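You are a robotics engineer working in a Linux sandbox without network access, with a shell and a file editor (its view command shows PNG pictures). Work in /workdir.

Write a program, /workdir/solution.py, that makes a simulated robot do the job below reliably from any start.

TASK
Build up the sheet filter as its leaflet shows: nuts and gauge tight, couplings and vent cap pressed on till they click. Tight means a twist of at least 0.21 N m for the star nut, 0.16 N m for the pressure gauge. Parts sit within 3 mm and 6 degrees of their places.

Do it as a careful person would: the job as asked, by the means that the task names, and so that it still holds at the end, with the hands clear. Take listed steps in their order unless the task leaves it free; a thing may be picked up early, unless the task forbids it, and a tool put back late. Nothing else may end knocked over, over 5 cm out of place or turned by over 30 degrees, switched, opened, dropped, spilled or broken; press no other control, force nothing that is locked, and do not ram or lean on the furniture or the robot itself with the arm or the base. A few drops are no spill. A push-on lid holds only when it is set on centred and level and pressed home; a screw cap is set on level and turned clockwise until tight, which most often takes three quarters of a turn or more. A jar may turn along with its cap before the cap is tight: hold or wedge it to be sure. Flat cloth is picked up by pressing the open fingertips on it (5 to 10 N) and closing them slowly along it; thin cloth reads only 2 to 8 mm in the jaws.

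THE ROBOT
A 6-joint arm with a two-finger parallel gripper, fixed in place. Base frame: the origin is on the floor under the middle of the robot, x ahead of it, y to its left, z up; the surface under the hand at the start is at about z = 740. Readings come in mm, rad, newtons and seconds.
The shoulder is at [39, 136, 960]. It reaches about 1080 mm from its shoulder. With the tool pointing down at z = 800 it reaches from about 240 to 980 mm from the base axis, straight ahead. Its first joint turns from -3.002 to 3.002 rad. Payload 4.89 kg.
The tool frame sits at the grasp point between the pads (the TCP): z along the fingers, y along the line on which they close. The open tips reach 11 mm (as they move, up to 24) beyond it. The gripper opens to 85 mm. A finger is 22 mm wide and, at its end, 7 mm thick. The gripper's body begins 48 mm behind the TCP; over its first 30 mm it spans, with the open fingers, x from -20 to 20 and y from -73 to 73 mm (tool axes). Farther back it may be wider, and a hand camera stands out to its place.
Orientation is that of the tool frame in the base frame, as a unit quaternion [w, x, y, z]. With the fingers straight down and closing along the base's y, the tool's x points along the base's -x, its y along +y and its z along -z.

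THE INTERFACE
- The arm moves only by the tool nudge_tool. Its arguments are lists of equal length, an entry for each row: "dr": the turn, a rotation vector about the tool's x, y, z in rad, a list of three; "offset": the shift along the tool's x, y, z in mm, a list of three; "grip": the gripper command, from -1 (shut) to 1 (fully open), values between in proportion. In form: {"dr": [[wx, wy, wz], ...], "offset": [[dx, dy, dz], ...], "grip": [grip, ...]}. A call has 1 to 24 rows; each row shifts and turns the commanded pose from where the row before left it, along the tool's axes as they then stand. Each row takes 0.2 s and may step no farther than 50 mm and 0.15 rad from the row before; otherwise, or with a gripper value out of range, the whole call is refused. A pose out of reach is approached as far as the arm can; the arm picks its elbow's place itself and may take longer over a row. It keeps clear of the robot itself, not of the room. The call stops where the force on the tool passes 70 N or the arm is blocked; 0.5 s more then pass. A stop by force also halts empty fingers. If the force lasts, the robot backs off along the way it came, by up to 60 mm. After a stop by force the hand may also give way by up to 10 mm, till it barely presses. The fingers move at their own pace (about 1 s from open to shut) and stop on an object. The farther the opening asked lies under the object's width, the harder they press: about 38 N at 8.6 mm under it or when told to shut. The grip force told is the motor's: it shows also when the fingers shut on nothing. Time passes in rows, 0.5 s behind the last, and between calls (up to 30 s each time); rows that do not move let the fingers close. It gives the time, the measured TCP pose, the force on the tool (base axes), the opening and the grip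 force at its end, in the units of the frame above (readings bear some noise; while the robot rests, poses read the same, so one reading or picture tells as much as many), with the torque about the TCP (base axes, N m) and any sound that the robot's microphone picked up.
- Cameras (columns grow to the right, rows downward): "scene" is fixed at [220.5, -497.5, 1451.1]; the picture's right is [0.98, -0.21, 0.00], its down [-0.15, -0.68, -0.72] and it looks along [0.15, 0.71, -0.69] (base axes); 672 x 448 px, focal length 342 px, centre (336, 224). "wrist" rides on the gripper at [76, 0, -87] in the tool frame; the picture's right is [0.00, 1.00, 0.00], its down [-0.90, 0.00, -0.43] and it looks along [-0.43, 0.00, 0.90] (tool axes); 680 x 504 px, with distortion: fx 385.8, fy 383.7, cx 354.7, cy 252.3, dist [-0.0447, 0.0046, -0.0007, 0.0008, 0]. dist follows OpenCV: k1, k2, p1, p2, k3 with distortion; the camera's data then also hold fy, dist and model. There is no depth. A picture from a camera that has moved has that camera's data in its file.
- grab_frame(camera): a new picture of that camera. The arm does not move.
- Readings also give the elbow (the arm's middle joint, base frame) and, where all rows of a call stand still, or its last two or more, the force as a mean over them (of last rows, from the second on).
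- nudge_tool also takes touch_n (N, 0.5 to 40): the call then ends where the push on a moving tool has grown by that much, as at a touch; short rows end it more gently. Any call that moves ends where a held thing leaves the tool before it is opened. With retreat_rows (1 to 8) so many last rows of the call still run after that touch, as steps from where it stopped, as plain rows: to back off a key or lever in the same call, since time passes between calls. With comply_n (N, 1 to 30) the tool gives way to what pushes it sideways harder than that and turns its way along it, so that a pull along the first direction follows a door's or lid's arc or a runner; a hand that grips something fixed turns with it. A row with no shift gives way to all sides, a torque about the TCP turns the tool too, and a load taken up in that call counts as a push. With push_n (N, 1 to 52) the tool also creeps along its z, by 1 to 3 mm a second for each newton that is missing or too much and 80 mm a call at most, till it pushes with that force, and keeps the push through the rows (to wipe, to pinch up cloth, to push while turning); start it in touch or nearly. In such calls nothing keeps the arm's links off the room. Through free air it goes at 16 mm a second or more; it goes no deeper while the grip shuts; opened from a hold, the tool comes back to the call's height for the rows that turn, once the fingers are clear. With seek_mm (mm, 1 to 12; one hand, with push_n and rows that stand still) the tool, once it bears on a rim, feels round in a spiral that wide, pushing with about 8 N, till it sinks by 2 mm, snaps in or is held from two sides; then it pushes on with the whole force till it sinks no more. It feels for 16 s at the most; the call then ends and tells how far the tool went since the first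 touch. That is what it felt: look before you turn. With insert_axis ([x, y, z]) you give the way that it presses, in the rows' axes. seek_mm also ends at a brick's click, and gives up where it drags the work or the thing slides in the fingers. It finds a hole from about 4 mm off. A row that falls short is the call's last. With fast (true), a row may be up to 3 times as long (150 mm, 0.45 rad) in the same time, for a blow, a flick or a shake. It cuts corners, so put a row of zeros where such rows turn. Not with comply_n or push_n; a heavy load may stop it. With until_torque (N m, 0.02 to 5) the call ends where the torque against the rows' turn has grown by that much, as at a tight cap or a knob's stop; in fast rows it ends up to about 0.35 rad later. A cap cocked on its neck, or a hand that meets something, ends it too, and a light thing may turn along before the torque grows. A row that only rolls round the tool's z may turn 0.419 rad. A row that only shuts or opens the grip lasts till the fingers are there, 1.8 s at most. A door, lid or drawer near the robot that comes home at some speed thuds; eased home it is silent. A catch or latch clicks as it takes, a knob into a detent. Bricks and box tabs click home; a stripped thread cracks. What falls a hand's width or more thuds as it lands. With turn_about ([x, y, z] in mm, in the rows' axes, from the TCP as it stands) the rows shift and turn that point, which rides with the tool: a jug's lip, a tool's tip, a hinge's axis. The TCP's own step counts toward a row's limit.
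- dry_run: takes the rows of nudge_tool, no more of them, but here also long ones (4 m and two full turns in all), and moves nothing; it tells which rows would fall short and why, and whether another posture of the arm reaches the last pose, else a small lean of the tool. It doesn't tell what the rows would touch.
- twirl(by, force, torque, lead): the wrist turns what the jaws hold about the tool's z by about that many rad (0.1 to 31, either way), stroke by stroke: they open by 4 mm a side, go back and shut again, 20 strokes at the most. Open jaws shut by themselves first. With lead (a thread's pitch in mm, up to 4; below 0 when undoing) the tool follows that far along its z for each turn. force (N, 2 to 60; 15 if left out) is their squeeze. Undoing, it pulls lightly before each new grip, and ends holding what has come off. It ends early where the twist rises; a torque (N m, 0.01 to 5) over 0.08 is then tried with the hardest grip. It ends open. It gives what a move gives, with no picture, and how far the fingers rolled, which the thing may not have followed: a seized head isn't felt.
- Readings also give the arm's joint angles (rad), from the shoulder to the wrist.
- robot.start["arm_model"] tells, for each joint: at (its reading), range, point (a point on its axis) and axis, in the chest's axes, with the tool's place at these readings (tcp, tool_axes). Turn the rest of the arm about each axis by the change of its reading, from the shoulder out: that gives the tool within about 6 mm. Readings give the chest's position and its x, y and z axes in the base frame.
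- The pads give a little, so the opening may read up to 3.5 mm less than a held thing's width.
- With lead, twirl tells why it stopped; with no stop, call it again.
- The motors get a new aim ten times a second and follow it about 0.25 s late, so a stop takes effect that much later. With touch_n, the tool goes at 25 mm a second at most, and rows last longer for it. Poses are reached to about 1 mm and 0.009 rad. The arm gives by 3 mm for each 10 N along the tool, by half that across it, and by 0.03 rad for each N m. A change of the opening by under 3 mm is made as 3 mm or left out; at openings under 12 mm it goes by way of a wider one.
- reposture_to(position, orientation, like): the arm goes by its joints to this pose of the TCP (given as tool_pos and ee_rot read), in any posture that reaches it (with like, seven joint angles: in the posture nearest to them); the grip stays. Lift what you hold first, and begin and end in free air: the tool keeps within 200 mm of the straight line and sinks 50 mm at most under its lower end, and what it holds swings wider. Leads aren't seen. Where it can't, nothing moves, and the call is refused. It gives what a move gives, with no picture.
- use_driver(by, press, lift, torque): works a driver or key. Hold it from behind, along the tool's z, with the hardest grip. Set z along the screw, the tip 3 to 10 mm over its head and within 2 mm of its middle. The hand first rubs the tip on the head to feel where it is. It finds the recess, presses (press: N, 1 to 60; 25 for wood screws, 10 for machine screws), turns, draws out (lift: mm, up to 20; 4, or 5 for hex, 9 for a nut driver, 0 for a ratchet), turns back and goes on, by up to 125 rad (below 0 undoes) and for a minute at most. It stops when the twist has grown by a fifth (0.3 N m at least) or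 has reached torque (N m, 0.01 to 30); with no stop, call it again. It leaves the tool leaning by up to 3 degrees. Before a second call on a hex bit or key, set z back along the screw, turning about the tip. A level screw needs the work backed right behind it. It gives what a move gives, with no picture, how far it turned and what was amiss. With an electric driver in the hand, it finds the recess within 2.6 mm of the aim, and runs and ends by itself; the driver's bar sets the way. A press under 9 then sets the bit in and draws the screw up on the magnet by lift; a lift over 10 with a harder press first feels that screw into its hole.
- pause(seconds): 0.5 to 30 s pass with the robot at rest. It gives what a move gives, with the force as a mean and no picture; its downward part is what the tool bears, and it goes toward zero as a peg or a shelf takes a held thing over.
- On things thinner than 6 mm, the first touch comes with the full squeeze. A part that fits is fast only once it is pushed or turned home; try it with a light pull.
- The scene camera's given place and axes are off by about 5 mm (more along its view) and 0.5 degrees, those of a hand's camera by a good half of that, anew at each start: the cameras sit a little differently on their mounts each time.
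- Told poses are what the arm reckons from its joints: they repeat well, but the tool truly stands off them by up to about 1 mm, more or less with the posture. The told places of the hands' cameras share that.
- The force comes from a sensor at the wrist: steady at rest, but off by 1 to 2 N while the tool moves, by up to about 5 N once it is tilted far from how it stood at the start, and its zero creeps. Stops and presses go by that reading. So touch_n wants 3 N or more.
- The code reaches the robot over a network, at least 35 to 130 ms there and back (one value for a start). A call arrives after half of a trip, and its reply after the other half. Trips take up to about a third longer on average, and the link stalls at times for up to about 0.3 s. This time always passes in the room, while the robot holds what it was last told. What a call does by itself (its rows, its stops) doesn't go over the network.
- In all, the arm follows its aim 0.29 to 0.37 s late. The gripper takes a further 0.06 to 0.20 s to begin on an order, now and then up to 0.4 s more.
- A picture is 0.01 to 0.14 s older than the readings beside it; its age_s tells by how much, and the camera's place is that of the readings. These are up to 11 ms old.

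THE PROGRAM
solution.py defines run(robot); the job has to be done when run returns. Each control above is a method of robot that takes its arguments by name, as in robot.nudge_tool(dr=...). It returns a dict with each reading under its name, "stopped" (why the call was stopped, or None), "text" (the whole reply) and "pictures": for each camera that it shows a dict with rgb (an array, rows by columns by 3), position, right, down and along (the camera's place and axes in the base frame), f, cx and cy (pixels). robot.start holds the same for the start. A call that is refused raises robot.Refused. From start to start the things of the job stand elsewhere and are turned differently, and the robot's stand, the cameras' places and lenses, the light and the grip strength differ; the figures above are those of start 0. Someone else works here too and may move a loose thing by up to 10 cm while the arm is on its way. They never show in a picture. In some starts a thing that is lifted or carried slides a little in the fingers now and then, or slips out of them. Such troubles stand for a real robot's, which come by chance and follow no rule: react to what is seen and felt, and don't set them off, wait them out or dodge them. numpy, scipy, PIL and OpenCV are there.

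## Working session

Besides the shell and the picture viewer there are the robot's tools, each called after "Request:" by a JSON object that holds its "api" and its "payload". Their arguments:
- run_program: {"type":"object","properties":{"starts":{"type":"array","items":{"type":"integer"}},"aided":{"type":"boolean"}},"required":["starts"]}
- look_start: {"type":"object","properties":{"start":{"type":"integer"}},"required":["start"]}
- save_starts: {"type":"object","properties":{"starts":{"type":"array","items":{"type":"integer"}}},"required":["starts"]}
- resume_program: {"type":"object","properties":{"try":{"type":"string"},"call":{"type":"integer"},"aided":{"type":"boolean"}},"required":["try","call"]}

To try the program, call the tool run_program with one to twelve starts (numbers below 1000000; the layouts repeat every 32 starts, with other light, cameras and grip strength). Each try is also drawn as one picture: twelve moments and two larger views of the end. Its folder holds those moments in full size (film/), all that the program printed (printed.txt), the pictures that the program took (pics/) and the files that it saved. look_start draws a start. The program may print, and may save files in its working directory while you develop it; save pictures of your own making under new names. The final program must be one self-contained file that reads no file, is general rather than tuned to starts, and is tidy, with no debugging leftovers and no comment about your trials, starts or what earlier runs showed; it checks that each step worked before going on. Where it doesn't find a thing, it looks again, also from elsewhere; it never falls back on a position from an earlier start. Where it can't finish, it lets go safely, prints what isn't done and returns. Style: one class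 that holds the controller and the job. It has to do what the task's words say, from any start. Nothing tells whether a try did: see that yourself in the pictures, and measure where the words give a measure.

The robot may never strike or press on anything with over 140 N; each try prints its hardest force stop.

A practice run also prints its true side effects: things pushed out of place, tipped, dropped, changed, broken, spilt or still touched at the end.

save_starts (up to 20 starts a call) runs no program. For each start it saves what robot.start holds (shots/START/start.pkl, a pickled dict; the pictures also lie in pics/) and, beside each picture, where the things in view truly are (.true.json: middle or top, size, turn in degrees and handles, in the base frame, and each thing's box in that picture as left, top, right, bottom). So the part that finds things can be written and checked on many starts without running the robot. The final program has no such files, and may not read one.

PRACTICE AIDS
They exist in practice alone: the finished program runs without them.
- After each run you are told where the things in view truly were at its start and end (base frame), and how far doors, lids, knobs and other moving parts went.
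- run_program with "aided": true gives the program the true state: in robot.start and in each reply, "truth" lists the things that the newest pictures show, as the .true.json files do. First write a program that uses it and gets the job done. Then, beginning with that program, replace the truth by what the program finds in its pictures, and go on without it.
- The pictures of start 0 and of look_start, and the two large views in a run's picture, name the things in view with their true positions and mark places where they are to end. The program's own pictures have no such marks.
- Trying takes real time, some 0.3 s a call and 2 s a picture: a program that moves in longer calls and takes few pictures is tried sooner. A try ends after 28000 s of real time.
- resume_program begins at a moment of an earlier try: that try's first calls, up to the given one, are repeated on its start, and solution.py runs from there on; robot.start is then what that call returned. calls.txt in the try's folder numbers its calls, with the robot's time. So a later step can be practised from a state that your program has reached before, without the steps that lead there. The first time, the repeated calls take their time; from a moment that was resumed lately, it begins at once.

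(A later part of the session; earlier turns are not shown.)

```bash
cd /workdir && head -c 29000 src/d_job.py
```

```text
# ---------------------------------------------------------------- the job

# x, y, seat: where the part's foot ends in the filter's frame; post: the top of what it goes over; yaw: the
# direction of the tool's x there; finish: how it is made fast.
Step = namedtuple("Step", "kind x y seat post yaw finish")
STACK = [("sheet", 38), ("blue plate", 42), ("sheet", 54), ("red plate", 58), ("sheet", 70), ("blue plate", 74),
         ("sheet", 86), ("cover", 90)]
STEPS = [Step(kind, 0, 0, seat, 128, 0, "lay") for kind, seat in STACK] + [
    Step("collar", 52, 0, 104, 128, 0, "lay"), Step("collar", -52, 0, 104, 128, 0, "lay"),
    Step("nut", 52, 0, 113, 128, 0, "twirl"), Step("nut", -52, 0, 113, 128, 0, "twirl"),
    Step("gauge", 0, -74, 30, 39.5, np.pi / 2, "screw"), Step("vent cap", 0, 0, 104, 115, 0, "press"),
    Step("blue coupling", 60, -74, 30, 44, np.pi / 2, "press"), Step("red coupling", -60, -74, 30, 44, np.pi / 2, "press")]
NUT_TWIST, GAUGE_TWIST, THREAD_PITCH, PRESSES = 0.32, 0.24, 1.25, (28, 40, 52, 52)
SURVEY_HEIGHT, TRIES = 1075.0, 14
# width: the part's between the jaws; depth: how far it lies within the pads; pitch: the fingers' angle to the part's
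# axis; square: the part can be mounted from this grasp.
Grasp = namedtuple("Grasp", "place axes opening width depth pitch square")


class FilterBuilder:
    """Finds the filter and its parts with the wrist camera and puts them together. A step that goes wrong raises
    RuntimeError and is begun again from a new look."""

    def __init__(self, robot):
        self.robot, self.state, self.troubles = robot, robot.start, (RuntimeError, robot.Refused)
        self.aim, self.aim_axes = self.pose()
        self.opening = 85.0
        self.mount = np.zeros(6)
        self.base = self.leaflet = self.held = None
        self.loose, self.fitted, self.rails = [], [], []
        self.zone, self.clicked = None, False
        self.setbacks, self.fumbles, self.misses = 0, 0, []
        self.chance = np.random.default_rng(0)

    # ------------------------------------------------------------ moving

    def pose(self):
        w, x, y, z = self.state["ee_rot"]
        return np.array(self.state["tool_pos"], float), Rotation.from_quat([x, y, z, w]).as_matrix()

    def follow(self, poses, step=40.0, **options):
        """Leads the tool through the poses, keeping track of its aim; tells whether it got to the last one."""
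        rows, (place, axes) = [], (self.aim, self.aim_axes)
        for goal, goal_axes in poses:
            twist = rotvec(axes.T @ goal_axes)
            count = int(max(length(goal - place) / step, length(twist) / 0.145)) + 1
            rows += [(place + (goal - place) * share, axes @ turn(twist * share)) for share in np.arange(1, count + 1) / count]
            place, axes = goal, goal_axes
        for first in range(0, len(rows), 24):
            turns, shifts, start = [], [], self.aim
            for place, axes in rows[first:first + 24]:
                turns.append(rotvec(self.aim_axes.T @ axes).tolist())
                shifts.append((self.aim_axes.T @ (place - self.aim)).tolist())
                self.aim, self.aim_axes = place, axes
            grip = [float(np.clip(self.opening / 42.5 - 1, -1, 1))] * len(turns)
            self.state = self.robot.nudge_tool(dr=turns, offset=shifts, grip=grip, **options)
            self.clicked |= "heard: snap" in self.state["text"]
            arrived = self.track_aim(start, options)
            self.check_hold()
            if not arrived:
                return False
        return True

    def track_aim(self, start, options):
        """Brings the aim in line with the measured pose after a call; tells whether the call ran to its end."""
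        place, axes = self.pose()
        way = self.aim - start
        if self.state["stopped"] and "touch_n" in options and length(way) > 0.01:
            self.aim = start + way * ((place - start) @ way) / (way @ way)
        miss, twist = place - self.aim, rotvec(self.aim_axes.T @ axes)
        if length(miss) > 4 or length(twist) > 0.04 or "push_n" in options:
            self.aim, self.aim_axes = place, axes
            return False
        if not options and length(self.state["contact_force"]) < 3:
            self.aim = self.aim + miss * (1 if length(miss) > 1.5 else 0.2)
            self.aim_axes = self.aim_axes @ turn(twist * (1 if length(twist) > 0.012 else 0.2))
        return not self.state["stopped"]

    def check_hold(self):
        if self.held and (self.state["gripper_force"] < 3 or "left the tool" in (self.state["stopped"] or "")):
            kind = self.held.kind
            self.let_go(fallen=True)
            raise RuntimeError(f"the {kind} slipped out of the fingers")

    def slide(self, place, axes=None, **options):
        return self.follow([(place, self.aim_axes if axes is None else axes)], **options)

    def set_jaws(self, opening):
        self.opening = opening
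        self.slide(self.aim)

    def travel(self, place, axes, opening=None):
        """Goes to a pose round or over what is in the way, setting the jaws once they are clear; a load is kept low."""
        opening = self.opening if opening is None else opening
        margin, stride = (14, 22) if self.held else (28, 30)
        load = self.held.place + hull(SHAPES[self.held.kind]) @ self.held.axes.T if self.held else ()
        start, end = np.array(posture_of(self.aim, self.aim_axes)), np.array(posture_of(place, axes))
        way, boxes, routes = place - self.aim, self.obstacles() + self.fence(22), []
        for bend in (0, 0.2, -0.2, 0.45, -0.45):
            count = int(max(length(way[:2]) * (1 + abs(bend)) / stride, np.abs(end - start)[3:].max() / 0.13)) + 1
            share = np.linspace(0, 1, count + 1)[:, None]
            places = self.aim + way * share + np.cross(UP, way) * bend * np.sin(np.pi * share)
            if self.held:
                places[1:-1, 2] = min(self.aim[2], place[2])
            turns = axes_of(Posture(*(start + (end - start) * share).T))
            for _ in range(3):
                lift = lift_needed(*robot_balls(places, turns, opening, load), boxes, margin)
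                places[:, 2] += np.maximum(lift, 0)
            apart = np.abs(np.subtract.outer(*[np.arange(count + 1)] * 2))
            places[:, 2] = np.max(places[:, 2] - 35 * np.maximum(apart - 1, 0), 1)
            posture = posture_of(places, turns)
            too_far = np.maximum(posture.distance - np.sqrt(np.maximum(STRETCH ** 2 - posture.height ** 2, 0)), 0)
            places -= too_far[:, None] * heading(posture.azimuth)
            effort = np.sum(places[:, 2] - min(self.aim[2], place[2]) + 40 + 20 * too_far + 1e3 * ~clear_of_body(posture))
            routes.append((effort, list(zip(places, turns))))
        route = min(routes, key=lambda route: route[0])[1]
        if opening != self.opening and route[0][0][2] > self.aim[2] + 1:
            self.follow(route[:1])
        self.opening = opening
        self.follow(route + [(place, axes)], step=1.6 * stride)
        if self.state["stopped"] or length(self.aim - place) > 4 or length(rotvec(self.aim_axes.T @ axes)) > 0.04:
            raise RuntimeError("the arm did not get where it was sent: " + (self.state["stopped"] or "out of reach"))

    # ------------------------------------------------------------ what stands on the table

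    def obstacles(self, without=None):
        boxes = list(self.rails)
        if self.base:
            boxes += [box(self.base, *size) for size in BASE_BLOCKS]
        if self.leaflet:
            boxes += [box(self.leaflet, 0, (y + 168) / 2, 426, 168 - y, min(1.75 * y + 16, 266)) for y in range(-2, 150, 6)]
            boxes.append(box(self.leaflet, 0, 150, 426, 96, 130))
        for part in self.loose + self.fitted:
            if part is not without:
                boxes += part_boxes(part)
        return boxes

    def fence(self, litter=0):
        """Blocks for whatever stands to the left and right of the job's own things, or lies unseen among them."""
        if self.zone is None:
            return []
        sides = [box(self.base, edge + side * 540, 0, 1000, 2000, 75) for edge, side in zip(self.zone[:, 0], (-1, 1))]
        sides += [box(self.leaflet, side * 1030, 170, 1000, 260, 266) for side in (-1, 1)]
        return sides + [box(self.base, 0, 0, 2000, 2000, litter)] * (litter > 0)

    def goal(self, step):
        return Part(step.kind, self.base.place + self.base.axes @ [step.x, step.y, step.seat], self.base.axes, 1)

    def mounting_axes(self, step):
        options = hand_axes(bearing(self.base.axes[:, 0]) + step.yaw + np.array([0, np.pi]))
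        return options[np.abs(posture_of(self.goal(step).place, options).roll).argmin()]

    def forget(self, part):
        self.loose = [other for other in self.loose if other is not part]

    def let_go(self, fallen=False):
        """Notes that the held part is no longer held, and where it should be now."""
        place, axes = self.pose()
        part = self.held._replace(place=place + axes @ self.held.place, axes=axes @ self.held.axes, score=np.inf)
        if fallen:
            part = part._replace(place=np.array([*part.place[:2], TABLE]))
        self.loose.append(part if SHAPES[part.kind].profile or part.axes[2, 2] > 0.5 else levelled(part))
        self.held = None
        return part

    # ------------------------------------------------------------ looking

    def snap(self):
        return make_view(self.robot.grab_frame(camera="wrist")["pictures"]["wrist"], self.mount)

    def overlook(self, target):
        """A view of a place on the table from above everything on it, in a list that is empty if the arm cannot go there."""
        azimuth, distance = bearing(target - PIVOT), length((target - PIVOT)[:2]) - 15
        near = np.clip(distance, 450, 810)
        place = np.array([*(PIVOT + near * heading(azimuth))[:2], SURVEY_HEIGHT])
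        axes = hand_axes(azimuth + np.pi, np.arctan2(near - distance, SURVEY_HEIGHT - TABLE))
        if not within_reach(place, axes):
            return []
        try:
            self.travel(place, axes, 85)
        except RuntimeError as trouble:
            print(f"A view is left out: {trouble}")
            return []
        return [self.snap()]

    def survey(self):
        """Overlapping views of the table round the filter, on arcs about the arm that lie otherwise each time."""
        views, azimuth = [], bearing(self.base.place - PIVOT)
        further, aside = self.chance.random(2) if self.leaflet else (0.5, 0.5)
        for arc, distance in enumerate(np.arange(200, 1000, 140) + 140 * further):
            swing = (np.arange(-5, 5) + (aside + arc / 2) % 1) * min(330 / distance, 0.8)
            for target in PIVOT + distance * heading(azimuth + swing[::(-1) ** arc]):
                x, y, _ = (target - self.base.place) @ self.base.axes
                if -620 < x < 520 and -440 < y < 350 and abs(bearing(target - PIVOT) - azimuth) < 2:
                    views += self.overlook(target)
        return views

    def look_at(self, target, distance, prefer, side=UP):
        """Two views of a place from a side, with the tool as near to the preferred axes as is free."""
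        axes = hand_axes(*np.radians(list(product(range(0, 360, 10), range(-35, 56, 5)))).T)
        cost = length(rotvec(prefer.T @ axes)) + 6 * (1 + axes[..., 2] @ side)
        boxes = self.obstacles()
        offsets = np.array([[15, y, distance] for y in (0.2 * distance + 25, -0.2 * distance - 25)])
        for offset in offsets:
            places = target - axes @ offset
            sight = places[:, None] + np.linspace(CAMERA, offset, 20)[:-2] @ np.swapaxes(axes, 1, 2)
            cost += 100 * ~within_reach(places, axes) + 2 * (lift_needed(sight, 0, boxes, 6) > 0)
            cost += np.maximum(lift_needed(*robot_balls(places, axes, 85), boxes, 12), 0)
        if cost.min() >= 100:
            return []
        views, best = [], axes[cost.argmin()]
        for offset in offsets:
            self.travel(target - best @ offset, best, 85)
            views.append(self.snap())
        return views

    def slants(self):
        """Four sides from which to look past the stack, the manifold's first and a little otherwise each time."""
        sides = np.radians([-90, 90, 0, 180]) + self.chance.uniform(-0.5, 0.5, 4)
        return (heading(sides) + UP) @ self.base.axes.T / np.sqrt(2)

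    def find_filter(self):
        found = find_base(make_view(self.state["pictures"]["wrist"], self.mount))
        self.slide(np.array([*self.aim[:2], max(self.aim[2], SURVEY_HEIGHT)]))
        azimuth = bearing(self.aim - PIVOT)
        for distance, aside in product((690, 480, 900), (0, 0.4, 0.8, -0.4, -0.8, 1.2, -1.2)):
            for view in [] if found else self.overlook(PIVOT + distance * heading(azimuth + aside)):
                found = find_base(view)
        if not found:
            raise RuntimeError("the filter is nowhere to be seen")
        self.base = Part("base", np.array([*found.place[:2], TABLE]), found.axes, found.hits)

    def calibrate(self, far_views):
        """Measures the filter's place and how the camera sits on its mount together, from views all round."""
        last = self.mounting_axes(STEPS[0])
        middle = self.base.place + self.base.axes @ [0, -30, 0]
        turns = [turn(UP * k * np.pi / 2) @ last for k in range(4)]
        views = []
        for k, axes in enumerate(sorted(turns, key=lambda axes: posture_of(middle, axes).roll)):
            place = middle + axes @ [(-10, 60, -215), (-10, -60, -250), (-10, -60, -215), (-10, 60, -250)][k]
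            if within_reach(place, axes):
                self.travel(place, axes)
                views.append(self.snap())
        self.travel(self.base.place + last @ [0, 0, -185], last)
        views.append(self.snap())
        fit = self.base
        for outline, spans, far in ((BASE_EDGES, (12, 8, 5, 3, 2), []), (BASE_MARKS, (2.5, 1.5, 1), far_views)):
            seen = [remount(view, self.mount) for view in views + best_views(far, middle + 50 * UP, 70)]
            fit = fit_outline(seen, outline, fit.place, fit.axes, [6, 6, 0, 0, 0, 0.03, 0.3, 3, 3, 6] + [0.005] * 3, spans)
            self.mount = self.mount + fit.mount
        if fit.hits < 0.6:
            self.mount = np.zeros(6)
            raise RuntimeError("the filter could not be measured")
        self.base = Part("base", fit.place, fit.axes, fit.hits)

    def doubt(self, part):
        """The score that a part needs to be believed: more where the jaws found nothing, or beside the job's things."""
        middle = middle_of(part)
        beside = lift_needed(middle[None], 0, self.fence(), 0) > 0
        return 0.26 + 0.05 * beside + 0.03 * sum(length(middle - place) < 12 for place in self.misses)

    def detect(self, views, wanted, top, without=None):
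        """Parts up to a height that the views show and the map does not, no more of a kind than wanted lists."""
        def clear(places, margin=0, depth=7):
            return lift_needed(places[..., None, :], 0, boxes, margin) < depth

        def accept(found):
            for part in sorted(filter(None, found), key=lambda part: -part.score):
                needed = sum(other.kind == part.kind for other in parts) < wanted.count(part.kind)
                apart = all(length(middle_of(part) - middle_of(other)) > 14 for other in parts)
                if needed and apart and part.score > self.doubt(part) and clear(middle_of(part)):
                    parts.append(part)
                    boxes.extend(part_boxes(part))

        boxes, parts = self.obstacles(without), []
        if not all(SHAPES[kind].profile for kind in wanted):
            flats = [flat for flat in find_flats(views, top) if clear(upturned(flat).place, 2.5, 0)]
            if STEPS[len(self.fitted)].kind == "cover":  # upside down, it looks like a sheet
                backs = [upturned(flat) for flat in flats if flat.kind == "sheet"]
                flats += [back._replace(kind="cover", score=back.score - 0.3) for back in backs if clear(back.place, 9, 0)]
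            accept(flats)
        cued = [(kind, patches(views, *cue, self.base, top)) for kind in dict.fromkeys(wanted) for cue in SHAPES[kind].cues]
        accept(find_turned(views, kind, place, boxes) for kind, places in cued for place in places[clear(places)][:14])
        return parts

    def take_stock(self, views, top):
        """Maps the leaflet and every part that is still to be fitted."""
        self.leaflet, self.loose = find_leaflet(views, self.base), []
        self.loose = self.detect(views, [step.kind for step in STEPS[len(self.fitted):]], top)
        if self.zone is None:
            points = np.vstack([part.place + hull(SHAPES[part.kind]) @ part.axes.T for part in self.loose] + [self.base.place])
            local = (points - self.base.place) @ self.base.axes
            self.zone = np.array([local.min(0), local.max(0)])
            self.rails = [box(part, x, 0, 9, 84, 12) for part in self.loose for x in (-30, 30)
                          if part.kind == "sheet" and part.place[2] > TABLE + 6]

    def inspect(self, part, distance, prefer, side):
        """Looks for a part round its place on the map, and puts the map right if it is seen."""
        target = middle_of(part)
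        views = self.look_at(target, distance, prefer, side)
        known = [middle_of(other) for other in self.loose + self.fitted if other is not part and other.kind == part.kind]
        found = [seen for seen in (self.detect(views, [part.kind] * 4, 144, part) if views else ())
                 if all(length(middle_of(seen) - other) > 8 for other in known)]
        if not found:
            return None
        seen = max(found, key=lambda other: other.score - length(middle_of(other) - target) / 2000)._replace(score=part.score)
        if seen.kind == "vent cap" and abs(seen.axes[2, 2]) < 0.3 and seen.axes[:, 2] @ part.axes[:, 2] < -0.8:
            seen = upturned(seen)  # on its side, its two ends look alike
        self.forget(part)
        self.loose.append(seen)
        return seen

    def look_closely(self, part):
        grasps, normal = self.grasps(part), part.axes[:, 2]
        leaning = not SHAPES[part.kind].profile and -0.3 < normal[2] < 0.9
        return self.inspect(part, 120, grasps[0].axes if grasps else self.aim_axes, normal if leaning else UP)

    def locate(self, kind):
        """A part of the kind as seen from close by. Where it is not, the search widens to the whole table."""
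        for whole_table in (False, True):
            if whole_table:
                views = self.survey()
                for side in self.slants():
                    views += self.look_at(self.base.place + 40 * UP, 250, self.aim_axes, side)
                self.take_stock(views, 144)
            parts = [part for part in self.loose if part.kind == kind]
            if not parts:
                continue
            part = max(parts, key=lambda part: part.score + (length(part.place - self.base.place) < 130))
            seen = self.look_closely(part)
            if seen and length(seen.place - part.place) < 50:
                return seen
            for side in (UP, *self.slants()):
                part = seen or part
                seen = seen or self.inspect(part, 250, self.aim_axes, side)
                if seen:
                    part, seen = seen, self.look_closely(seen)
                    if seen or not SHAPES[kind].profile:
                        return seen or part
        self.misses = []
        raise RuntimeError(f"no {kind} is to be seen")

    # ------------------------------------------------------------ choosing how to take a part

    def grasps(self, part, without=None):
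        """The ways in which the hand can take a part as it lies, the best first."""
        boxes, found = self.obstacles(without or part), []
        for k, hold in enumerate(holds_of(part)):
            found += self.grasps_at(part, boxes, k == 0, *hold)
        return [grasp for _, grasp in sorted(found, key=lambda entry: entry[0])]

    def grasps_at(self, part, boxes, usual, middle, width, roll, bite, sides):
        """The free grasps at one of a part's holds, each with its cost."""
        shape = SHAPES[part.kind]
        spins = range(0, 360, 30 if shape.ripple else 10) if shape.profile else (0, 180)
        shifts = (0, 4, -4, 8, -8) if shape.profile else (0, 20, -20, 40, -40, 55, -55)
        spin, pitch, shift = np.array(list(product(spins, range(-180, 180, 5), shifts))).T
        axes = part.axes @ turn([roll, 0, 0]) @ hand_axes(np.radians(spin), np.radians(pitch))
        across = heading(bearing(axes[..., 1]) + np.pi / 2) if shape.profile else part.axes[:, 0]
        place = part.place + part.axes @ middle + axes[..., 2] * (bite - tip_reach(width)) + shift[:, None] * across
        on_lobes = (spin % 60 > 0) & (shape.ripple > 0)
        usable = (axes[:, 2, 2] < -0.55) & (abs(axes[:, 2, 1]) < (0.27 if shape.profile else 0.87))
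        usable &= within_reach(place, axes) & within_reach(place + 35 * UP, axes)
        if part.axes[2, 2] > 0.9 and length((part.place - PIVOT)[:2]) < 850 and shape.profile:
            usable &= (pitch % 20 == 0) & (spin % 30 == 0) | (pitch == 0)
        place, axes, pitch, shift, on_lobes = (values[usable] for values in (place, axes, pitch, shift, on_lobes))
        square = (pitch == 0) & (shift == 0) & ~on_lobes & (usual and part.axes[2, 2] > 0.7)
        found, shallowest = [], 2.2 if shape.profile else max(2.2 + 3 * length(part.axes[2, :2]), 0.35 * shape.height)
        for gap in (13, 6) if len(place) else ():
            lift = np.max([lift_needed(*robot_balls(place, axes, width + more), boxes, 0.8) for more in (gap, 0)], 0)
            places = place + np.maximum(lift, 0)[:, None] * UP
            depth = grip_depth(sides, width, (places - part.place) @ part.axes, part.axes.T @ axes)
            balls = robot_balls(places + 8 * UP, axes, width + gap)
            crowding = sum(np.clip(lift_needed(*balls, blocks, margin), 0, 10) / 10
                           for blocks, margin in ((boxes, 4), (boxes, 8), (self.fence(), 8)))
            posture = posture_of(places, axes)
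            cost = (3 * ~square + crowding + 0.6 * (gap < 10) + 0.5 * on_lobes - 0.2 * np.minimum(depth, 7)
                    + 0.005 * abs(shift) + 2 * (1 + axes[:, 2, 2]) + 6 * abs(axes[:, 2, 1]) * ~square
                    + 0.1 * abs(posture.roll) + ramp(np.hypot(posture.distance, posture.height), 790, STRETCH)
                    + 5 * (width < 10) + 0.5 * self.setbacks * self.chance.random(len(place)))
            found += [(cost[k], Grasp(places[k], axes[k], width + gap, width, depth[k], np.radians(pitch[k]), square[k]))
                      for k in np.flatnonzero((depth > shallowest) & (lift < shape.grip + bite + 2.5))]
        return found

    def rests(self, held, grasp, tilt, without=None):
        """Free places on the table for a held part, with its axis at that tilt: (tool place, tool axes), the best first."""
        shape, boxes = SHAPES[held.kind], self.obstacles(without)
        if abs(grasp.pitch - tilt) > np.radians(56):
            return []
        grid = np.array(list(product(*(np.arange(low + 30, high - 30, 35) for low, high in self.zone.T[:2]), [0])))
        spots = self.base.place + grid @ self.base.axes.T
        room = np.min([gap_to(spots, block) for block in boxes], 0) - (15 if shape.profile else 95 if tilt else 65)
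        distance = length((spots - PIVOT)[:, :2])
        cost = (length(spots - grasp.place) + 0.5 * length(spots - self.base.place) - 4 * np.minimum(room, 60)
                + 3 * np.maximum(distance - (700 if tilt else 800), 0) + 60 * self.setbacks * self.chance.random(len(spots)))
        order = [k for k in np.argsort(cost) if room[k] > 12 and 380 < distance[k] < 890][:40]
        k, yaw = np.array(list(product(order, range(0, 360, 15))), int).reshape(-1, 2).T
        axes = hand_axes(np.radians(yaw), grasp.pitch - tilt)
        foot = ((held.place + hull(shape) @ held.axes.T) @ hand_axes(0.0, grasp.pitch - tilt)[2]).min()
        places = spots[k] - axes @ middle_of(held) * [1, 1, 0] - foot * UP
        lift = lift_needed(*robot_balls(places, axes, shape.width + 10), boxes, 0.8)
        crowded = lift_needed(*robot_balls(places + 14 * UP, axes, shape.width + 10), boxes, 10) > 0
        cost = cost[k] + 40 * abs(posture_of(places, axes).roll - posture_of(grasp.place, grasp.axes).roll) + 200 * crowded
        usable = (lift < (4 if tilt or shape.height < 15 else 0.5)) & within_reach(places, axes) & within_reach(places + 60 * UP, axes)
        return [(places[j], axes[j]) for j in np.argsort(cost) if usable[j]]

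    def plan(self, part, moves, without):
        """A grasp, and where to set the part down, such that after so many moves it can be taken square."""
        tried = {}
        for grasp in self.grasps(part, without):
            if grasp.square:
                return grasp, None
            held = in_hand(part, grasp.place, grasp.axes)
            for tilt in tilts_for(held, moves):
                tried[grasp.pitch] = tried.get(grasp.pitch, 0) + 1
                for place, axes in self.rests(held, grasp, tilt, without)[:30:10] if tried[grasp.pitch] <= 12 else ():
                    laid = Part(part.kind, place + axes @ held.place, axes @ held.axes, 0)
                    if self.plan(laid if tilt and SHAPES[part.kind].profile else levelled(laid), moves - 1, without):
                        return grasp, (place, axes)
        return None

    # ------------------------------------------------------------ handling a part

    def take(self, part, grasp):
        shape, along = SHAPES[part.kind], grasp.axes[:, 2]
        self.travel(grasp.place - 30 * along, grasp.axes, grasp.opening)
        self.slide(grasp.place - 20 * along, step=5)
        if not self.slide(grasp.place, step=5, touch_n=6):
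            missing = length(self.aim - grasp.place)
            self.slide(self.aim - (1.5 if missing < 3.5 else 30) * along)
            if missing >= 3.5:
                raise RuntimeError(f"the fingers met something on their way to the {part.kind}")
        if grasp.depth < 4.5 and not self.slide(self.aim - 9 * UP, step=3, touch_n=3.5):
            self.slide(self.aim + (tip_reach(grasp.width) - tip_reach(grasp.opening) - 0.5) * UP)
        self.set_jaws(max(grasp.width - shape.squeeze, 0))
        if self.state["gripper_force"] < 5 or abs(self.state["gripper_width"] - grasp.width) > 4.5:
            raise RuntimeError(f"the jaws did not close on the {part.kind}")
        self.held = in_hand(part, *self.pose())
        self.held.place[1] -= middle_of(self.held)[1]
        self.forget(part)

    def release(self, width):
        self.set_jaws(width + 9)
        self.slide(self.aim - 35 * self.aim_axes[:, 2])

    def set_down(self, place, axes):
        self.travel(place + 15 * UP, axes)
        self.slide(place - 8 * UP, step=3, touch_n=3.5)
        self.slide(self.aim + 0.7 * UP)
        self.release(SHAPES[self.let_go().kind].width)

    def shoves(self, part, pull, boxes):
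        """Tool poses from which the shut fingertips can move a part by pull, either from behind it or pressed on its
        top: (cost, place, axes, run-up) of the best."""
        shape, way = SHAPES[part.kind], pull / length(pull)
        points = part.place + hull(shape) @ part.axes.T
        middle = points.mean(0)
        if shape.profile:
            backs, tops = [middle + way * ((points - middle) @ way).min()], [[*middle_of(part)[:2], points[:, 2].max()]]
        else:
            edges = np.array([(65, 0), (-65, 0), *product((-45, 0, 45), (-26, 26))]) @ part.axes[:, :2].T
            outward = np.array([(1, 0), (-1, 0)] + [(0, -1), (0, 1)] * 3) @ part.axes[:, :2].T
            backs = (middle + edges)[(heading(bearing(outward)) @ way < -0.7) & (abs(outward[:, 2]) < 0.8)]
            top = part.axes[:, 1] * 26 * np.sign(part.axes[2, 1]) if is_on_edge(part) else (
                part.axes[:, 2] * shape.height / 2 * np.sign(part.axes[2, 2]))
            tops = [middle + top + x * part.axes[:, 0] for x in (-45, -22, 22, 45)]
        yaw, tilt = np.radians(list(product(range(0, 360, 15), range(-50, 51, 10)))).T
        axes = hand_axes(yaw + bearing(way), tilt)
        tips = 11 * np.sign(tilt)[:, None] * axes[..., 0] - tip_reach(0) * axes[..., 2]
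        options = [(np.inf, None, None, 0)]
        for point, run_up in [*product(backs, (14, 21, 30)), *product(np.array(tops), (0,))]:
            places = (np.array([*point[:2], TABLE]) if run_up else point) - run_up * way + tips
            free = within_reach(places, axes) & within_reach(places + 30 * UP, axes) & within_reach(places + pull, axes)
            if not free.any():
                continue
            places, turns = places[free], axes[free]
            lift = np.max([lift_needed(*robot_balls(places + share * (pull + run_up * way), turns, 0),
```

```bash
cd /workdir && tail -c +28900 src/d_job.py; cat dev/wrap.py; ls
```

```text
           lift = np.max([lift_needed(*robot_balls(places + share * (pull + run_up * way), turns, 0),
                                       boxes + part_boxes(part) * (share == 0 < run_up), 1) for share in (0, 0.3, 0.6, 1)], 0)
            room = points[length((points - point)[:, :2]) < 18, 2].max() - TABLE - 2.4 if run_up else 1.5
            cost = ((25 * abs(tilt) + 12 * abs(np.sin(2 * yaw)))[free] + 0.3 * abs(np.cross(way, point - middle)[2])
                    + (0.5 * run_up + lift if run_up else 60) + 5 * self.setbacks * self.chance.random(len(lift)))
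            k = np.argmin(cost + 1e3 * (lift > room))
            options += [(cost[k], places[k] + max(lift[k], 0) * UP, turns[k], run_up)] * int(lift[k] <= room)
        return min(options, key=lambda option: option[0])

    def shove(self, part):
        """Moves a part that the jaws cannot take toward free room, or tips it over if it stands on its edge."""
        boxes, points = self.obstacles(part), part.place + hull(SHAPES[part.kind]) @ part.axes.T
        ways = heading(np.radians(np.arange(0, 360, 15))) @ self.base.axes.T
        shifts = np.arange(5, 151, 5)[:, None, None] * ways
        moving = points[points[:, 2] > part.place[2]] if is_on_edge(part) else points
        hindered = np.maximum.accumulate(hindrance(moving, shifts, boxes + self.fence()))
        pulls, hindered = shifts[8::7].reshape(-1, 3), hindered[8::7].ravel()
        room = np.min([gap_to(part.place + pulls, block) - 0.6 * (block[-1] - TABLE) for block in boxes], 0)
        cost = (np.maximum(length((part.place + pulls - PIVOT)[:, :2]), 830) - np.minimum(room, 50) + 0.1 * length(pulls)
                + 40 * np.clip(hindered - 1.5, 0, 8) + 15 * self.setbacks * self.chance.random(len(pulls))
                + is_on_edge(part) * (2 * length(pulls) + 130 * abs(pulls @ part.axes[:, 0]) / length(pulls)))
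        least, best = np.inf, None
        for k in np.argsort(cost)[:45]:
            if cost[k] + 15 < least:
                effort, *move = self.shoves(part, pulls[k], boxes)
                if cost[k] + effort < least:
                    least, best = cost[k] + effort, (pulls[k], *move)
        if best is None:
            raise RuntimeError(f"the {part.kind} is out of the hand's reach")
        pull, place, axes, run_up = best
        self.travel(place + 20 * UP, axes, 0)
        if not self.slide(place - (0 if run_up else 6) * UP, step=3, touch_n=4) and run_up:
            self.slide(self.aim + UP)
        if run_up:
            self.slide(self.aim + pull * (1 + (run_up - 8) / length(pull)), step=5, touch_n=15)
        else:
            self.slide(self.aim + pull, step=6, push_n=8, insert_axis=(-self.aim_axes[2]).tolist())
        self.slide(self.aim - 3 * pull / length(pull) + 25 * UP)
        self.forget(part)
        self.loose.append(part._replace(place=part.place + 0.7 * pull, score=np.inf))

    def fetch(self, kind):
        """Ends with a part of the kind held square, after bringing it nearer or standing it up if need be."""
        for _ in range(6):
            part = self.locate(kind)
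            plans = (self.plan(part, moves, part) for moves in range(3))
            grasp, rest = next(filter(None, plans), (None, None))
            if grasp is None or self.fumbles > 1:
                self.setbacks, self.fumbles = self.setbacks + 1, 0
                self.shove(part)
                continue
            self.fumbles, self.misses = self.fumbles + 1, self.misses + [middle_of(part)]
            self.take(part, grasp)
            self.fumbles, self.misses = 0, []
            if rest is None:
                return
            self.set_down(*rest)
        raise RuntimeError(f"the {kind} could not be stood up within reach")

    def measure_hold(self):
        """Looks at the held part and notes how it sits in the fingers."""
        shape, view, (place, axes) = SHAPES[self.held.kind], self.snap(), self.pose()
        spread = [1, 0.7, 1.5, 0, 0, 0.1, 1] if shape.profile else [5, 1, 4, 0.02, 0.1, 0.03, 0.3]
        foot, square, slid = place + axes @ self.held.place, axes @ np.diag([1, -1, -1]), axes[:, 2 if shape.profile else 0]
        fits = [fit_outline([view], top_face(shape), foot + shift * slid, square, spread, (3, 2, 1.2, 0.8)) for shift in (0, -5, 5)]
        fit = fits[np.argmax([fit.hits for fit in fits] + np.array([0.1, 0, 0]))]
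        if fit.hits < 0.55:
            raise RuntimeError(f"the {self.held.kind} does not sit square in the fingers")
        self.held = in_hand(self.held._replace(place=fit.place, axes=fit.axes), place, axes)

    # ------------------------------------------------------------ fitting a part

    def foot_height(self):
        place, axes = self.pose()
        return (place + axes @ self.held.place)[2] - TABLE

    def put_on(self, step):
        """Leads the held part down over its post till it bears, and lets go of it there."""
        shape, goal, axes = SHAPES[step.kind], self.goal(step), self.mounting_axes(step)

        def tool_at(height):
            return goal.place + (height - step.seat) * UP - axes @ self.held.place

        self.travel(tool_at(step.post + 16), axes)
        self.measure_hold()
        if not shape.profile:
            axes = axes @ np.diag([1, -1, -1]) @ self.held.axes.T
        self.slide(tool_at(step.post + 7), axes, step=4)
        self.clicked = False
        for aside in [(0, 0)] if shape.profile else [(0, 0), (1, 0), (-1, 0), (0, 1), (0, -1), (1, 1), (-1, -1), (1, -1), (-1, 1)]:
            aside = 0.9 * goal.axes[:, :2] @ aside
            if aside.any():
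                self.follow([(self.aim + 2.5 * UP, axes), (tool_at(self.foot_height() + 2.5) + aside, axes)])
            self.slide(tool_at(step.seat - 4) + aside, step=5, touch_n=6)
            if self.foot_height() < step.seat + 6:
                break
        if shape.profile:
            self.follow([(self.aim, axes)] * 3, push_n=9, seek_mm=4)
        if self.foot_height() > (step.seat + 6 if step.finish == "lay" else step.post - 2.5):
            raise RuntimeError(f"the {step.kind} did not go over its post")
        self.let_go()

    def feel_top(self, step):
        """Sets the shut fingertips on the part; tells how much too high its top stands."""
        top = self.goal(step).place + (SHAPES[step.kind].height + tip_reach(0)) * UP
        self.travel(top + 22 * UP, self.mounting_axes(step), 0)
        self.slide(top - 5 * UP, step=4, touch_n=4)
        return self.pose()[0][2] - top[2]

    def twirl_nut(self):
        for _ in range(5):
            self.state = self.robot.twirl(by=14, lead=THREAD_PITCH, torque=NUT_TWIST)
            self.aim, self.aim_axes = self.pose()
            if "rose to the torque" in self.state["text"]:
                return
        raise RuntimeError("the nut does not get tight")

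    def screw_gauge(self, step):
        """Turns the gauge in short strokes, which keep the fingers clear of the stack, till the twist is reached."""
        shape, middle = SHAPES[step.kind], self.mounting_axes(step)
        place = np.array([*self.goal(step).place[:2], self.aim[2] + 1.5])
        for _ in range(36):
            self.set_jaws(shape.width + 8)
            self.slide(place, turn(0.5 * UP) @ middle)
            unloaded = self.state["wrist_torque"][2]
            self.set_jaws(shape.width - shape.squeeze)
            angle, twist = 0.5, 0.0
            while angle > -0.45 and twist < GAUGE_TWIST:
                angle = max(angle - (0.34 if twist < 0.05 else 0.08), -0.5)
                self.slide(place, turn(angle * UP) @ middle)
                twist = self.state["wrist_torque"][2] - unloaded
            if twist >= GAUGE_TWIST:
                return
        raise RuntimeError("the gauge does not get tight")

    def make_fast(self, step):
        """Screws or presses the part home, and checks that it is."""
        if step.finish == "twirl":
            self.twirl_nut()
        if step.finish == "screw":
            self.screw_gauge(step)
        self.release(SHAPES[step.kind].width)
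        if step.finish == "lay":
            return
        proud = self.feel_top(step)
        for force in PRESSES if step.finish == "press" and -4 < proud < 9 else ():
            self.follow([(self.aim, self.aim_axes)] * 6, push_n=force)
            if self.clicked:
                break
        self.slide(self.aim + 45 * UP)
        if not (self.clicked if step.finish == "press" else abs(proud) < 2.5):
            raise RuntimeError(f"the {step.kind} is not home")

    def is_laid(self, step):
        """Whether a flat part or collar that got away has come to lie in its place."""
        shape, goal = SHAPES[step.kind], self.goal(step)
        views = self.look_at(middle_of(goal), 150, self.mounting_axes(step))
        fit = fit_outline(views, top_face(shape, holes=False), goal.place, goal.axes, [1, 1, 3, 0, 0, 0.01, 0.2], (2.5, 1.5, 1))
        return fit.hits > 0.7 and length(fit.place - goal.place) < 1.8

    def recover(self):
        """Frees the hand: what it holds is set down on the table."""
        if self.held:
            pitch = np.arctan2(self.held.axes[0, 2], -self.held.axes[2, 2])
            grasp = Grasp(self.aim, self.aim_axes, self.opening, self.opening, 0, pitch, False)
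            for tilt in (0, np.pi / 2, -np.pi / 2):
                for rest in self.rests(self.held, grasp, tilt)[:1]:
                    return self.set_down(*rest)
            self.slide(np.array([*self.aim[:2], TABLE + 15]), step=5, touch_n=4)
            self.let_go()
        self.release(min(self.state["gripper_width"], 76))

    def do_step(self, step):
        for attempt in range(TRIES):
            self.setbacks = attempt
            try:
                if attempt:
                    near_goal = length((self.aim - self.goal(step).place)[:2]) < 40
                    self.recover()
                    if step.finish == "lay" and near_goal and self.is_laid(step):
                        break
                self.fetch(step.kind)
                self.put_on(step)
                self.make_fast(step)
                break
            except self.troubles as trouble:
                print(f"{step.kind}: {trouble}")
        else:
            raise RuntimeError(f"the {step.kind} could not be fitted")
        self.loose = [part for part in self.loose if part.kind != step.kind or part.score < np.inf]
        self.fitted.append(self.goal(step))

    def get_bearings(self):
        for _ in range(3):
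            try:
                self.find_filter()
                views = self.survey()
                self.leaflet = find_leaflet(views, self.base)
                self.calibrate(views)
                return self.take_stock([remount(view, self.mount) for view in views], 40)
            except self.troubles as trouble:
                print(f"Looking round: {trouble}")
        raise RuntimeError("the filter and its parts could not be made out")

    def build(self):
        try:
            self.get_bearings()
            for step in STEPS:
                self.do_step(step)
            print("The filter is built up.")
        except self.troubles as trouble:
            print(f"Stopped: {trouble}. Not fitted: " + ", ".join(step.kind for step in STEPS[len(self.fitted):]))
            with suppress(*self.troubles):
                self.recover()
        self.slide(np.array([*self.aim[:2], max(self.aim[2], TABLE + 230)]))


def run(robot):
    FilterBuilder(robot).build()


# ======== development wrapper
import time, pickle, traceback, builtins
LOG = open('log.txt', 'w')
def print(*a): builtins.print(*a, file=LOG, flush=True)
TRUTH = []
class Abort(Exception): pass
CLOCK_LIMIT, SETBACK_LIMIT = 2800, 13
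np.set_printoptions(precision=1, suppress=True, linewidth=200)
class Spy:
    def __init__(s, robot):
        s.r, s.start, s.Refused, s.n, s.last, s.pics = robot, robot.start, robot.Refused, 0, robot.start, 0
    def __getattr__(s, name):
        def call(**k):
            s.n += 1
            o = getattr(s.r, name)(**k)
            if name == 'grab_frame':
                s.pics += 1
                TRUTH.append(o.get('truth'))
                return o
            s.last = o
            opts = {a: b for a, b in k.items() if a not in ('dr', 'offset', 'grip')}
            if opts or o['stopped'] or 'heard' in o['text']:
                extra = [l for l in o['text'].split('\n') if 'heard' in l or 'seek' in l or 'felt' in l or 'twist' in l or 'rolled' in l]
                print(f"      #{s.n} {name} {opts} p={np.array(o['tool_pos'])} F={np.array(o['contact_force'])} w={o['gripper_width']} gf={o['gripper_force']} {(o['stopped'] or '')[:70]} {' '.join(extra)[:260]}")
            return o
        return call
def brief(x):
    if isinstance(x, Part): return f"<{x.kind} {x.place} z{(x.axes[:,2]*100).round().astype(int)} yaw{np.degrees(bearing(x.axes[:,0])):.0f} s{x.score:.2f}>"
    if isinstance(x, Grasp): return f"<G {x.place} z{(x.axes[:,2]*100).round().astype(int)} o{x.opening:.0f} d{x.depth:.1f} p{np.degrees(x.pitch):.0f} sq{int(x.square)}>"
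    if isinstance(x, Step): return x.kind
    if isinstance(x, View): return 'V'
    if isinstance(x, (list, tuple)): return '[' + ' '.join(map(brief, x[:4])) + ('..%d' % len(x) if len(x) > 4 else '') + ']'
    if isinstance(x, np.ndarray): return str(x) if x.size < 4 else 'M'
    if isinstance(x, float): return '%.2f' % x
    return str(x)
def traced(name, after=None, args=True):
    f = getattr(FilterBuilder, name)
    def g(self, *a, **k):
        if self.state['clock'] > CLOCK_LIMIT or self.setbacks > SETBACK_LIMIT: raise Abort(f'limit t={self.state["clock"]} fitted={len(self.fitted)}')
        t = time.process_time(); n0 = self.robot.n; p0 = self.robot.pics
        try:
            r = f(self, *a, **k)
        except Exception as e:
            print(f"  {name}({' '.join(map(brief, a)) if args else ''}) #{n0}-{self.robot.n} RAISED {e}" + (f" w={self.state['gripper_width']} gf={self.state['gripper_force']} F={self.state['contact_force']}" if name == 'take' else ''))
            raise
        print(f"  {name}({' '.join(map(brief, a)) if args else ''}) #{n0}-{self.robot.n} pic{p0}-{self.robot.pics} t={self.state['clock']:.0f} cpu={time.process_time()-t:.1f} -> {brief(r) if r is not None else ''} {after(self) if after else ''}")
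        return r
    setattr(FilterBuilder, name, g)
TRACED = dict(find_filter=lambda s: brief(s.base), calibrate=lambda s: brief(s.base) + ' mount ' + str(s.mount * [1, 1, 1, 1e3, 1e3, 1e3]),
              take_stock=lambda s: brief(s.leaflet) + '\n    ' + '\n    '.join(map(brief, s.loose)), inspect=None, take=lambda s: 'w=%.1f' % s.state['gripper_width'],
              set_down=None, shove=None, measure_hold=lambda s: brief(s.held), put_on=None, feel_top=None, screw_gauge=None, make_fast=None,
              is_laid=None, recover=None, do_step=None)
for _n, _a in TRACED.items():
    if hasattr(FilterBuilder, _n): traced(_n, _a, _n not in ('calibrate', 'take_stock'))
_travel = FilterBuilder.travel
def travel(self, place, axes, opening=None):
    p0 = self.aim
    try: _travel(self, place, axes, opening)
    except RuntimeError as e:
        if 'slipped' not in str(e):
            print('   TRAVEL from', p0, 'to', place, np.array(posture_of(place, axes)) * [100, 1, 1, 100, 100, 100], 'now', np.array(posture_of(*self.pose())) * [100, 1, 1, 100, 100, 100], self.state['text'].replace('\n', ' | ')[:700])
        raise
FilterBuilder.travel = travel
def run(robot):
    b = FilterBuilder(Spy(robot))
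    try:
        b.build()
    except Exception as e:
        print(traceback.format_exc()); builtins.print('EXC', repr(e)[:100])
    builtins.print('fitted', len(b.fitted))
    pickle.dump(dict(base=tuple(b.base) if b.base else None, mount=b.mount, truth=TRUTH, leaflet=tuple(b.leaflet) if b.leaflet else None), open('cal.pkl', 'wb'))
    print('END clock', b.state['clock'], 'calls', b.robot.n, 'pics', b.robot.pics, 'cpu', round(time.process_time()))
dev
mk.sh
old
pics
runs
shots
solution.py
src
src_bak_029
src_bak_030
start0
```

```bash
cd /workdir && ls -d */033* */*/033* 2>/dev/null | head -20; awk 'length>120' src/*.py | wc -l; awk 'length>130' src/*.py | wc -l; python -m pyflakes solution.py 2>&1 | head
```

```text
runs/033_start46
runs/033_start48
runs/033_start51
runs/033_start53
runs/033_start55
runs/033_start56
runs/033_start59
runs/033_start60
runs/033_start63
34
5
python3.13: No module named pyflakes
```

```bash
cd /workdir && ls runs/033_start46; cat runs/033_start46/printed.txt; for s in 46 48 51; do echo == $s; grep -h -E "twirl|screw_gauge|feel_top|push_n': (28|40|52)" runs/033_start$s/log.txt | cut -c1-330; done
```

```text
cal.pkl
calls.txt
film
film.png
log.txt
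pics
printed.txt
solution.py
fitted 16
== 46
      #225 twirl {'by': 14, 'lead': 1.25, 'torque': 0.32} p=[705.3 419.5 889.4] F=[-1.5  0.  -0.3] w=41.4 gf=0.0  fingers rolled: 13.998
      #226 twirl {'by': 14, 'lead': 1.25, 'torque': 0.32} p=[705.2 418.9 887.7] F=[-1.2  0.6  0. ] w=41.4 gf=0.0  fingers rolled: 13.998
      #227 twirl {'by': 14, 'lead': 1.25, 'torque': 0.32} p=[705.  419.3 887. ] F=[-1.3  0.6 -0.7] w=41.4 gf=0.2 the twist at the wrist rose to the torque asked for fingers rolled: 8.988 stopped: the twist at the wrist rose to the torque asked for
  feel_top(nut) #229-232 pic58-58 t=666 cpu=0.1 -> -0.79 
      #257 twirl {'by': 14, 'lead': 1.25, 'torque': 0.32} p=[631.5 492.9 889.1] F=[-1.1  0.4 -0.1] w=41.4 gf=0.0  fingers rolled: 13.998
      #258 twirl {'by': 14, 'lead': 1.25, 'torque': 0.32} p=[631.  491.9 886.2] F=[-0.1 -0.7  0.1] w=41.4 gf=0.1  fingers rolled: 13.998
      #259 twirl {'by': 14, 'lead': 1.25, 'torque': 0.32} p=[631.4 492.8 885.5] F=[-0.7  0.9  0.7] w=41.4 gf=0.0 the twist at the wrist rose to the torque asked for fingers rolled: 9.25 stopped: the twist at the wrist rose to the torque asked for
  feel_top(nut) #261-264 pic63-63 t=906 cpu=0.1 -> -0.69 
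  screw_gauge(gauge) #292-414 pic68-68 t=1141 cpu=0.5 ->  
  feel_top(gauge) #416-419 pic68-68 t=1148 cpu=0.1 -> -0.19 
  feel_top(vent cap) #435-438 pic71-71 t=1183 cpu=0.1 -> -0.39 
      #439 nudge_tool {'push_n': 28} p=[669.1 456.3 886.1] F=[-7.2 -3.3 28.4] w=0.0 gf=63.9  
  feel_top(blue coupling) #470-473 pic76-76 t=1262 cpu=0.1 -> 7.71 
      #474 nudge_tool {'push_n': 28} p=[660.9 362.5 843.2] F=[-3.4 -1.3 27.8] w=0.0 gf=63.7  
      #475 nudge_tool {'push_n': 40} p=[661.4 362.3 842.8] F=[-2.7 -1.7 38.2] w=0.0 gf=63.6  
      #476 nudge_tool {'push_n': 52} p=[660.6 361.7 839.2] F=[-8.  -3.2 51.3] w=0.0 gf=64.3  heard: snap
  feel_top(red coupling) #508-511 pic81-81 t=1346 cpu=0.1 -> 4.81 
      #512 nudge_tool {'push_n': 28} p=[575.1 447.4 838.6] F=[-2.7 -1.9 23.2] w=0.0 gf=63.9  heard: snap
== 48
      #248 twirl {'by': 14, 'lead': 1.25, 'torque': 0.32} p=[634.5 279.  889.6] F=[-0.4  0.7  0.1] w=41.5 gf=0.1  fingers rolled: 13.998
      #249 twirl {'by': 14, 'lead': 1.25, 'torque': 0.32} p=[634.  278.5 886.6] F=[-0.8  0.7 -0.5] w=41.5 gf=0.1  fingers rolled: 13.998
      #250 twirl {'by': 14, 'lead': 1.25, 'torque': 0.32} p=[634.8 278.9 885.4] F=[-0.6  0.6 -0.2] w=41.5 gf=0.1 the twist at the wrist rose to the torque asked for fingers rolled: 9.006 stopped: the twist at the wrist rose to the torque asked for
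  feel_top(nut) #252-255 pic65-65 t=710 cpu=0.1 -> -1.29 
      #270 twirl {'by': 14, 'lead': 1.25, 'torque': 0.32} p=[560.7 351.8 889.4] F=[-0.8  0.5 -0.5] w=41.5 gf=0.0  fingers rolled: 13.998
      #271 twirl {'by': 14, 'lead': 1.25, 'torque': 0.32} p=[560.2 351.8 886.6] F=[-0.6  0.4  0.1] w=41.5 gf=0.1  fingers rolled: 13.998
      #272 twirl {'by': 14, 'lead': 1.25, 'torque': 0.32} p=[560.7 352.1 885.3] F=[-0.3  0.6 -0.3] w=41.5 gf=0.0 the twist at the wrist rose to the torque asked for fingers rolled: 8.831 stopped: the twist at the wrist rose to the torque asked for
  feel_top(nut) #274-277 pic68-68 t=926 cpu=0.1 -> -1.19 
  screw_gauge(gauge) #291-421 pic71-71 t=1142 cpu=0.6 ->  
  feel_top(gauge) #423-426 pic71-71 t=1150 cpu=0.1 -> -0.79 
  feel_top(vent cap) #443-445 pic74-74 t=1186 cpu=0.1 -> 0.11 
      #446 nudge_tool {'push_n': 28} p=[598.  316.2 885.4] F=[-3.1 -0.2 26.8] w=0.0 gf=33.6  heard: snap
  feel_top(blue coupling) #491-494 pic81-81 t=1302 cpu=0.1 -> 3.41 
      #495 nudge_tool {'push_n': 28} p=[588.5 220.8 838. ] F=[-3.9 -0.1 23.1] w=0.0 gf=33.5  heard: snap
  feel_top(red coupling) #527-530 pic86-86 t=1378 cpu=0.1 -> 4.61 
      #531 nudge_tool {'push_n': 28} p=[504.2 306.5 842.4] F=[-2.1 -0.2 26.9] w=0.0 gf=33.9  
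      #532 nudge_tool {'push_n': 40} p=[503.8 306.3 837.9] F=[-7.5 -2.7 41.2] w=0.0 gf=34.0  heard: snap
== 51
      #213 twirl {'by': 14, 'lead': 1.25, 'torque': 0.32} p=[669.9 384.2 888.3] F=[-0.7 -0.4 -0.3] w=41.6 gf=0.1  fingers rolled: 13.998
      #214 twirl {'by': 14, 'lead': 1.25, 'torque': 0.32} p=[669.9 383.9 886.4] F=[-0.5 -0.6  0.4] w=41.6 gf=0.0  fingers rolled: 13.998
      #215 twirl {'by': 14, 'lead': 1.25, 'torque': 0.32} p=[669.7 384.  884.9] F=[-0.1 -0.5 -0.2] w=41.6 gf=0.1 the twist at the wrist rose to the torque asked for fingers rolled: 8.814 stopped: the twist at the wrist rose to the torque asked for
  feel_top(nut) #217-220 pic57-57 t=678 cpu=0.1 -> -1.29 
      #249 twirl {'by': 14, 'lead': 1.25, 'torque': 0.32} p=[596.4 458.  888.4] F=[-0.2 -0.3 -0.4] w=41.6 gf=0.1  fingers rolled: 13.998
      #250 twirl {'by': 14, 'lead': 1.25, 'torque': 0.32} p=[596.3 458.  884.7] F=[-0.2 -0.8  0.1] w=41.6 gf=0.1  fingers rolled: 13.998
      #251 twirl {'by': 14, 'lead': 1.25, 'torque': 0.32} p=[596.  457.7 882.9] F=[-0.7 -0.4 -0.4] w=41.6 gf=0.2 the twist at the wrist rose to the torque asked for fingers rolled: 8.639 stopped: the twist at the wrist rose to the torque asked for
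  feel_top(nut) #253-256 pic62-62 t=925 cpu=0.1 -> -1.19 
  screw_gauge(gauge) #284-408 pic67-67 t=1185 cpu=0.6 ->  
  feel_top(gauge) #410-413 pic67-67 t=1194 cpu=0.1 -> -0.79 
  feel_top(vent cap) #429-432 pic70-70 t=1239 cpu=0.1 -> 0.11 
      #433 nudge_tool {'push_n': 28} p=[633.5 420.9 885.3] F=[-5.1 -4.  26.4] w=0.0 gf=37.9  heard: snap
  feel_top(blue coupling) #464-467 pic75-75 t=1321 cpu=0.1 -> 4.91 
      #468 nudge_tool {'push_n': 28} p=[624.3 326.1 838.1] F=[-2.6 -0.9 19.8] w=0.0 gf=38.0  heard: snap
  feel_top(red coupling) #499-502 pic80-80 t=1396 cpu=0.1 -> 3.91 
      #503 nudge_tool {'push_n': 28} p=[539.4 411.1 838.5] F=[-2.9 -5.  26.6] w=0.0 gf=37.9  heard: snap
```

```bash
cd /workdir && awk 'length>120 {print FILENAME": "FNR": "length}' src/*.py; ls start0/pics; cat dev/ed.py
```

```text
src/a_shapes.py: 113: 128
src/b_vision.py: 32: 121
src/b_vision.py: 74: 127
src/b_vision.py: 105: 121
src/b_vision.py: 175: 125
src/b_vision.py: 191: 133
src/b_vision.py: 192: 124
src/b_vision.py: 249: 125
src/b_vision.py: 327: 121
src/c_arm.py: 62: 125
src/c_arm.py: 134: 131
src/c_arm.py: 160: 128
src/d_job.py: 14: 123
src/d_job.py: 49: 127
src/d_job.py: 116: 122
src/d_job.py: 133: 124
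src/d_job.py: 174: 125
src/d_job.py: 251: 123
src/d_job.py: 282: 123
src/d_job.py: 284: 124
src/d_job.py: 293: 127
src/d_job.py: 303: 121
src/d_job.py: 308: 126
src/d_job.py: 383: 121
src/d_job.py: 388: 124
src/d_job.py: 397: 125
src/d_job.py: 405: 123
src/d_job.py: 406: 135
src/d_job.py: 480: 126
src/d_job.py: 497: 121
src/d_job.py: 542: 124
src/d_job.py: 543: 132
src/d_job.py: 568: 131
src/d_job.py: 636: 128
000_scene.json
000_scene.png
000_wrist.json
000_wrist.png
A,V,C,J='src/a_shapes.py','src/b_vision.py','src/c_arm.py','src/d_job.py'
def sub(f,a,b):
    s=open(f).read();assert s.count(a)==1,(f,a[:60],s.count(a));open(f,'w').write(s.replace(a,b))
def between(f,a,b,new):
    s=open(f).read();i=s.index(a);j=s.index(b,i);open(f,'w').write(s[:i]+new+s[j:])
```

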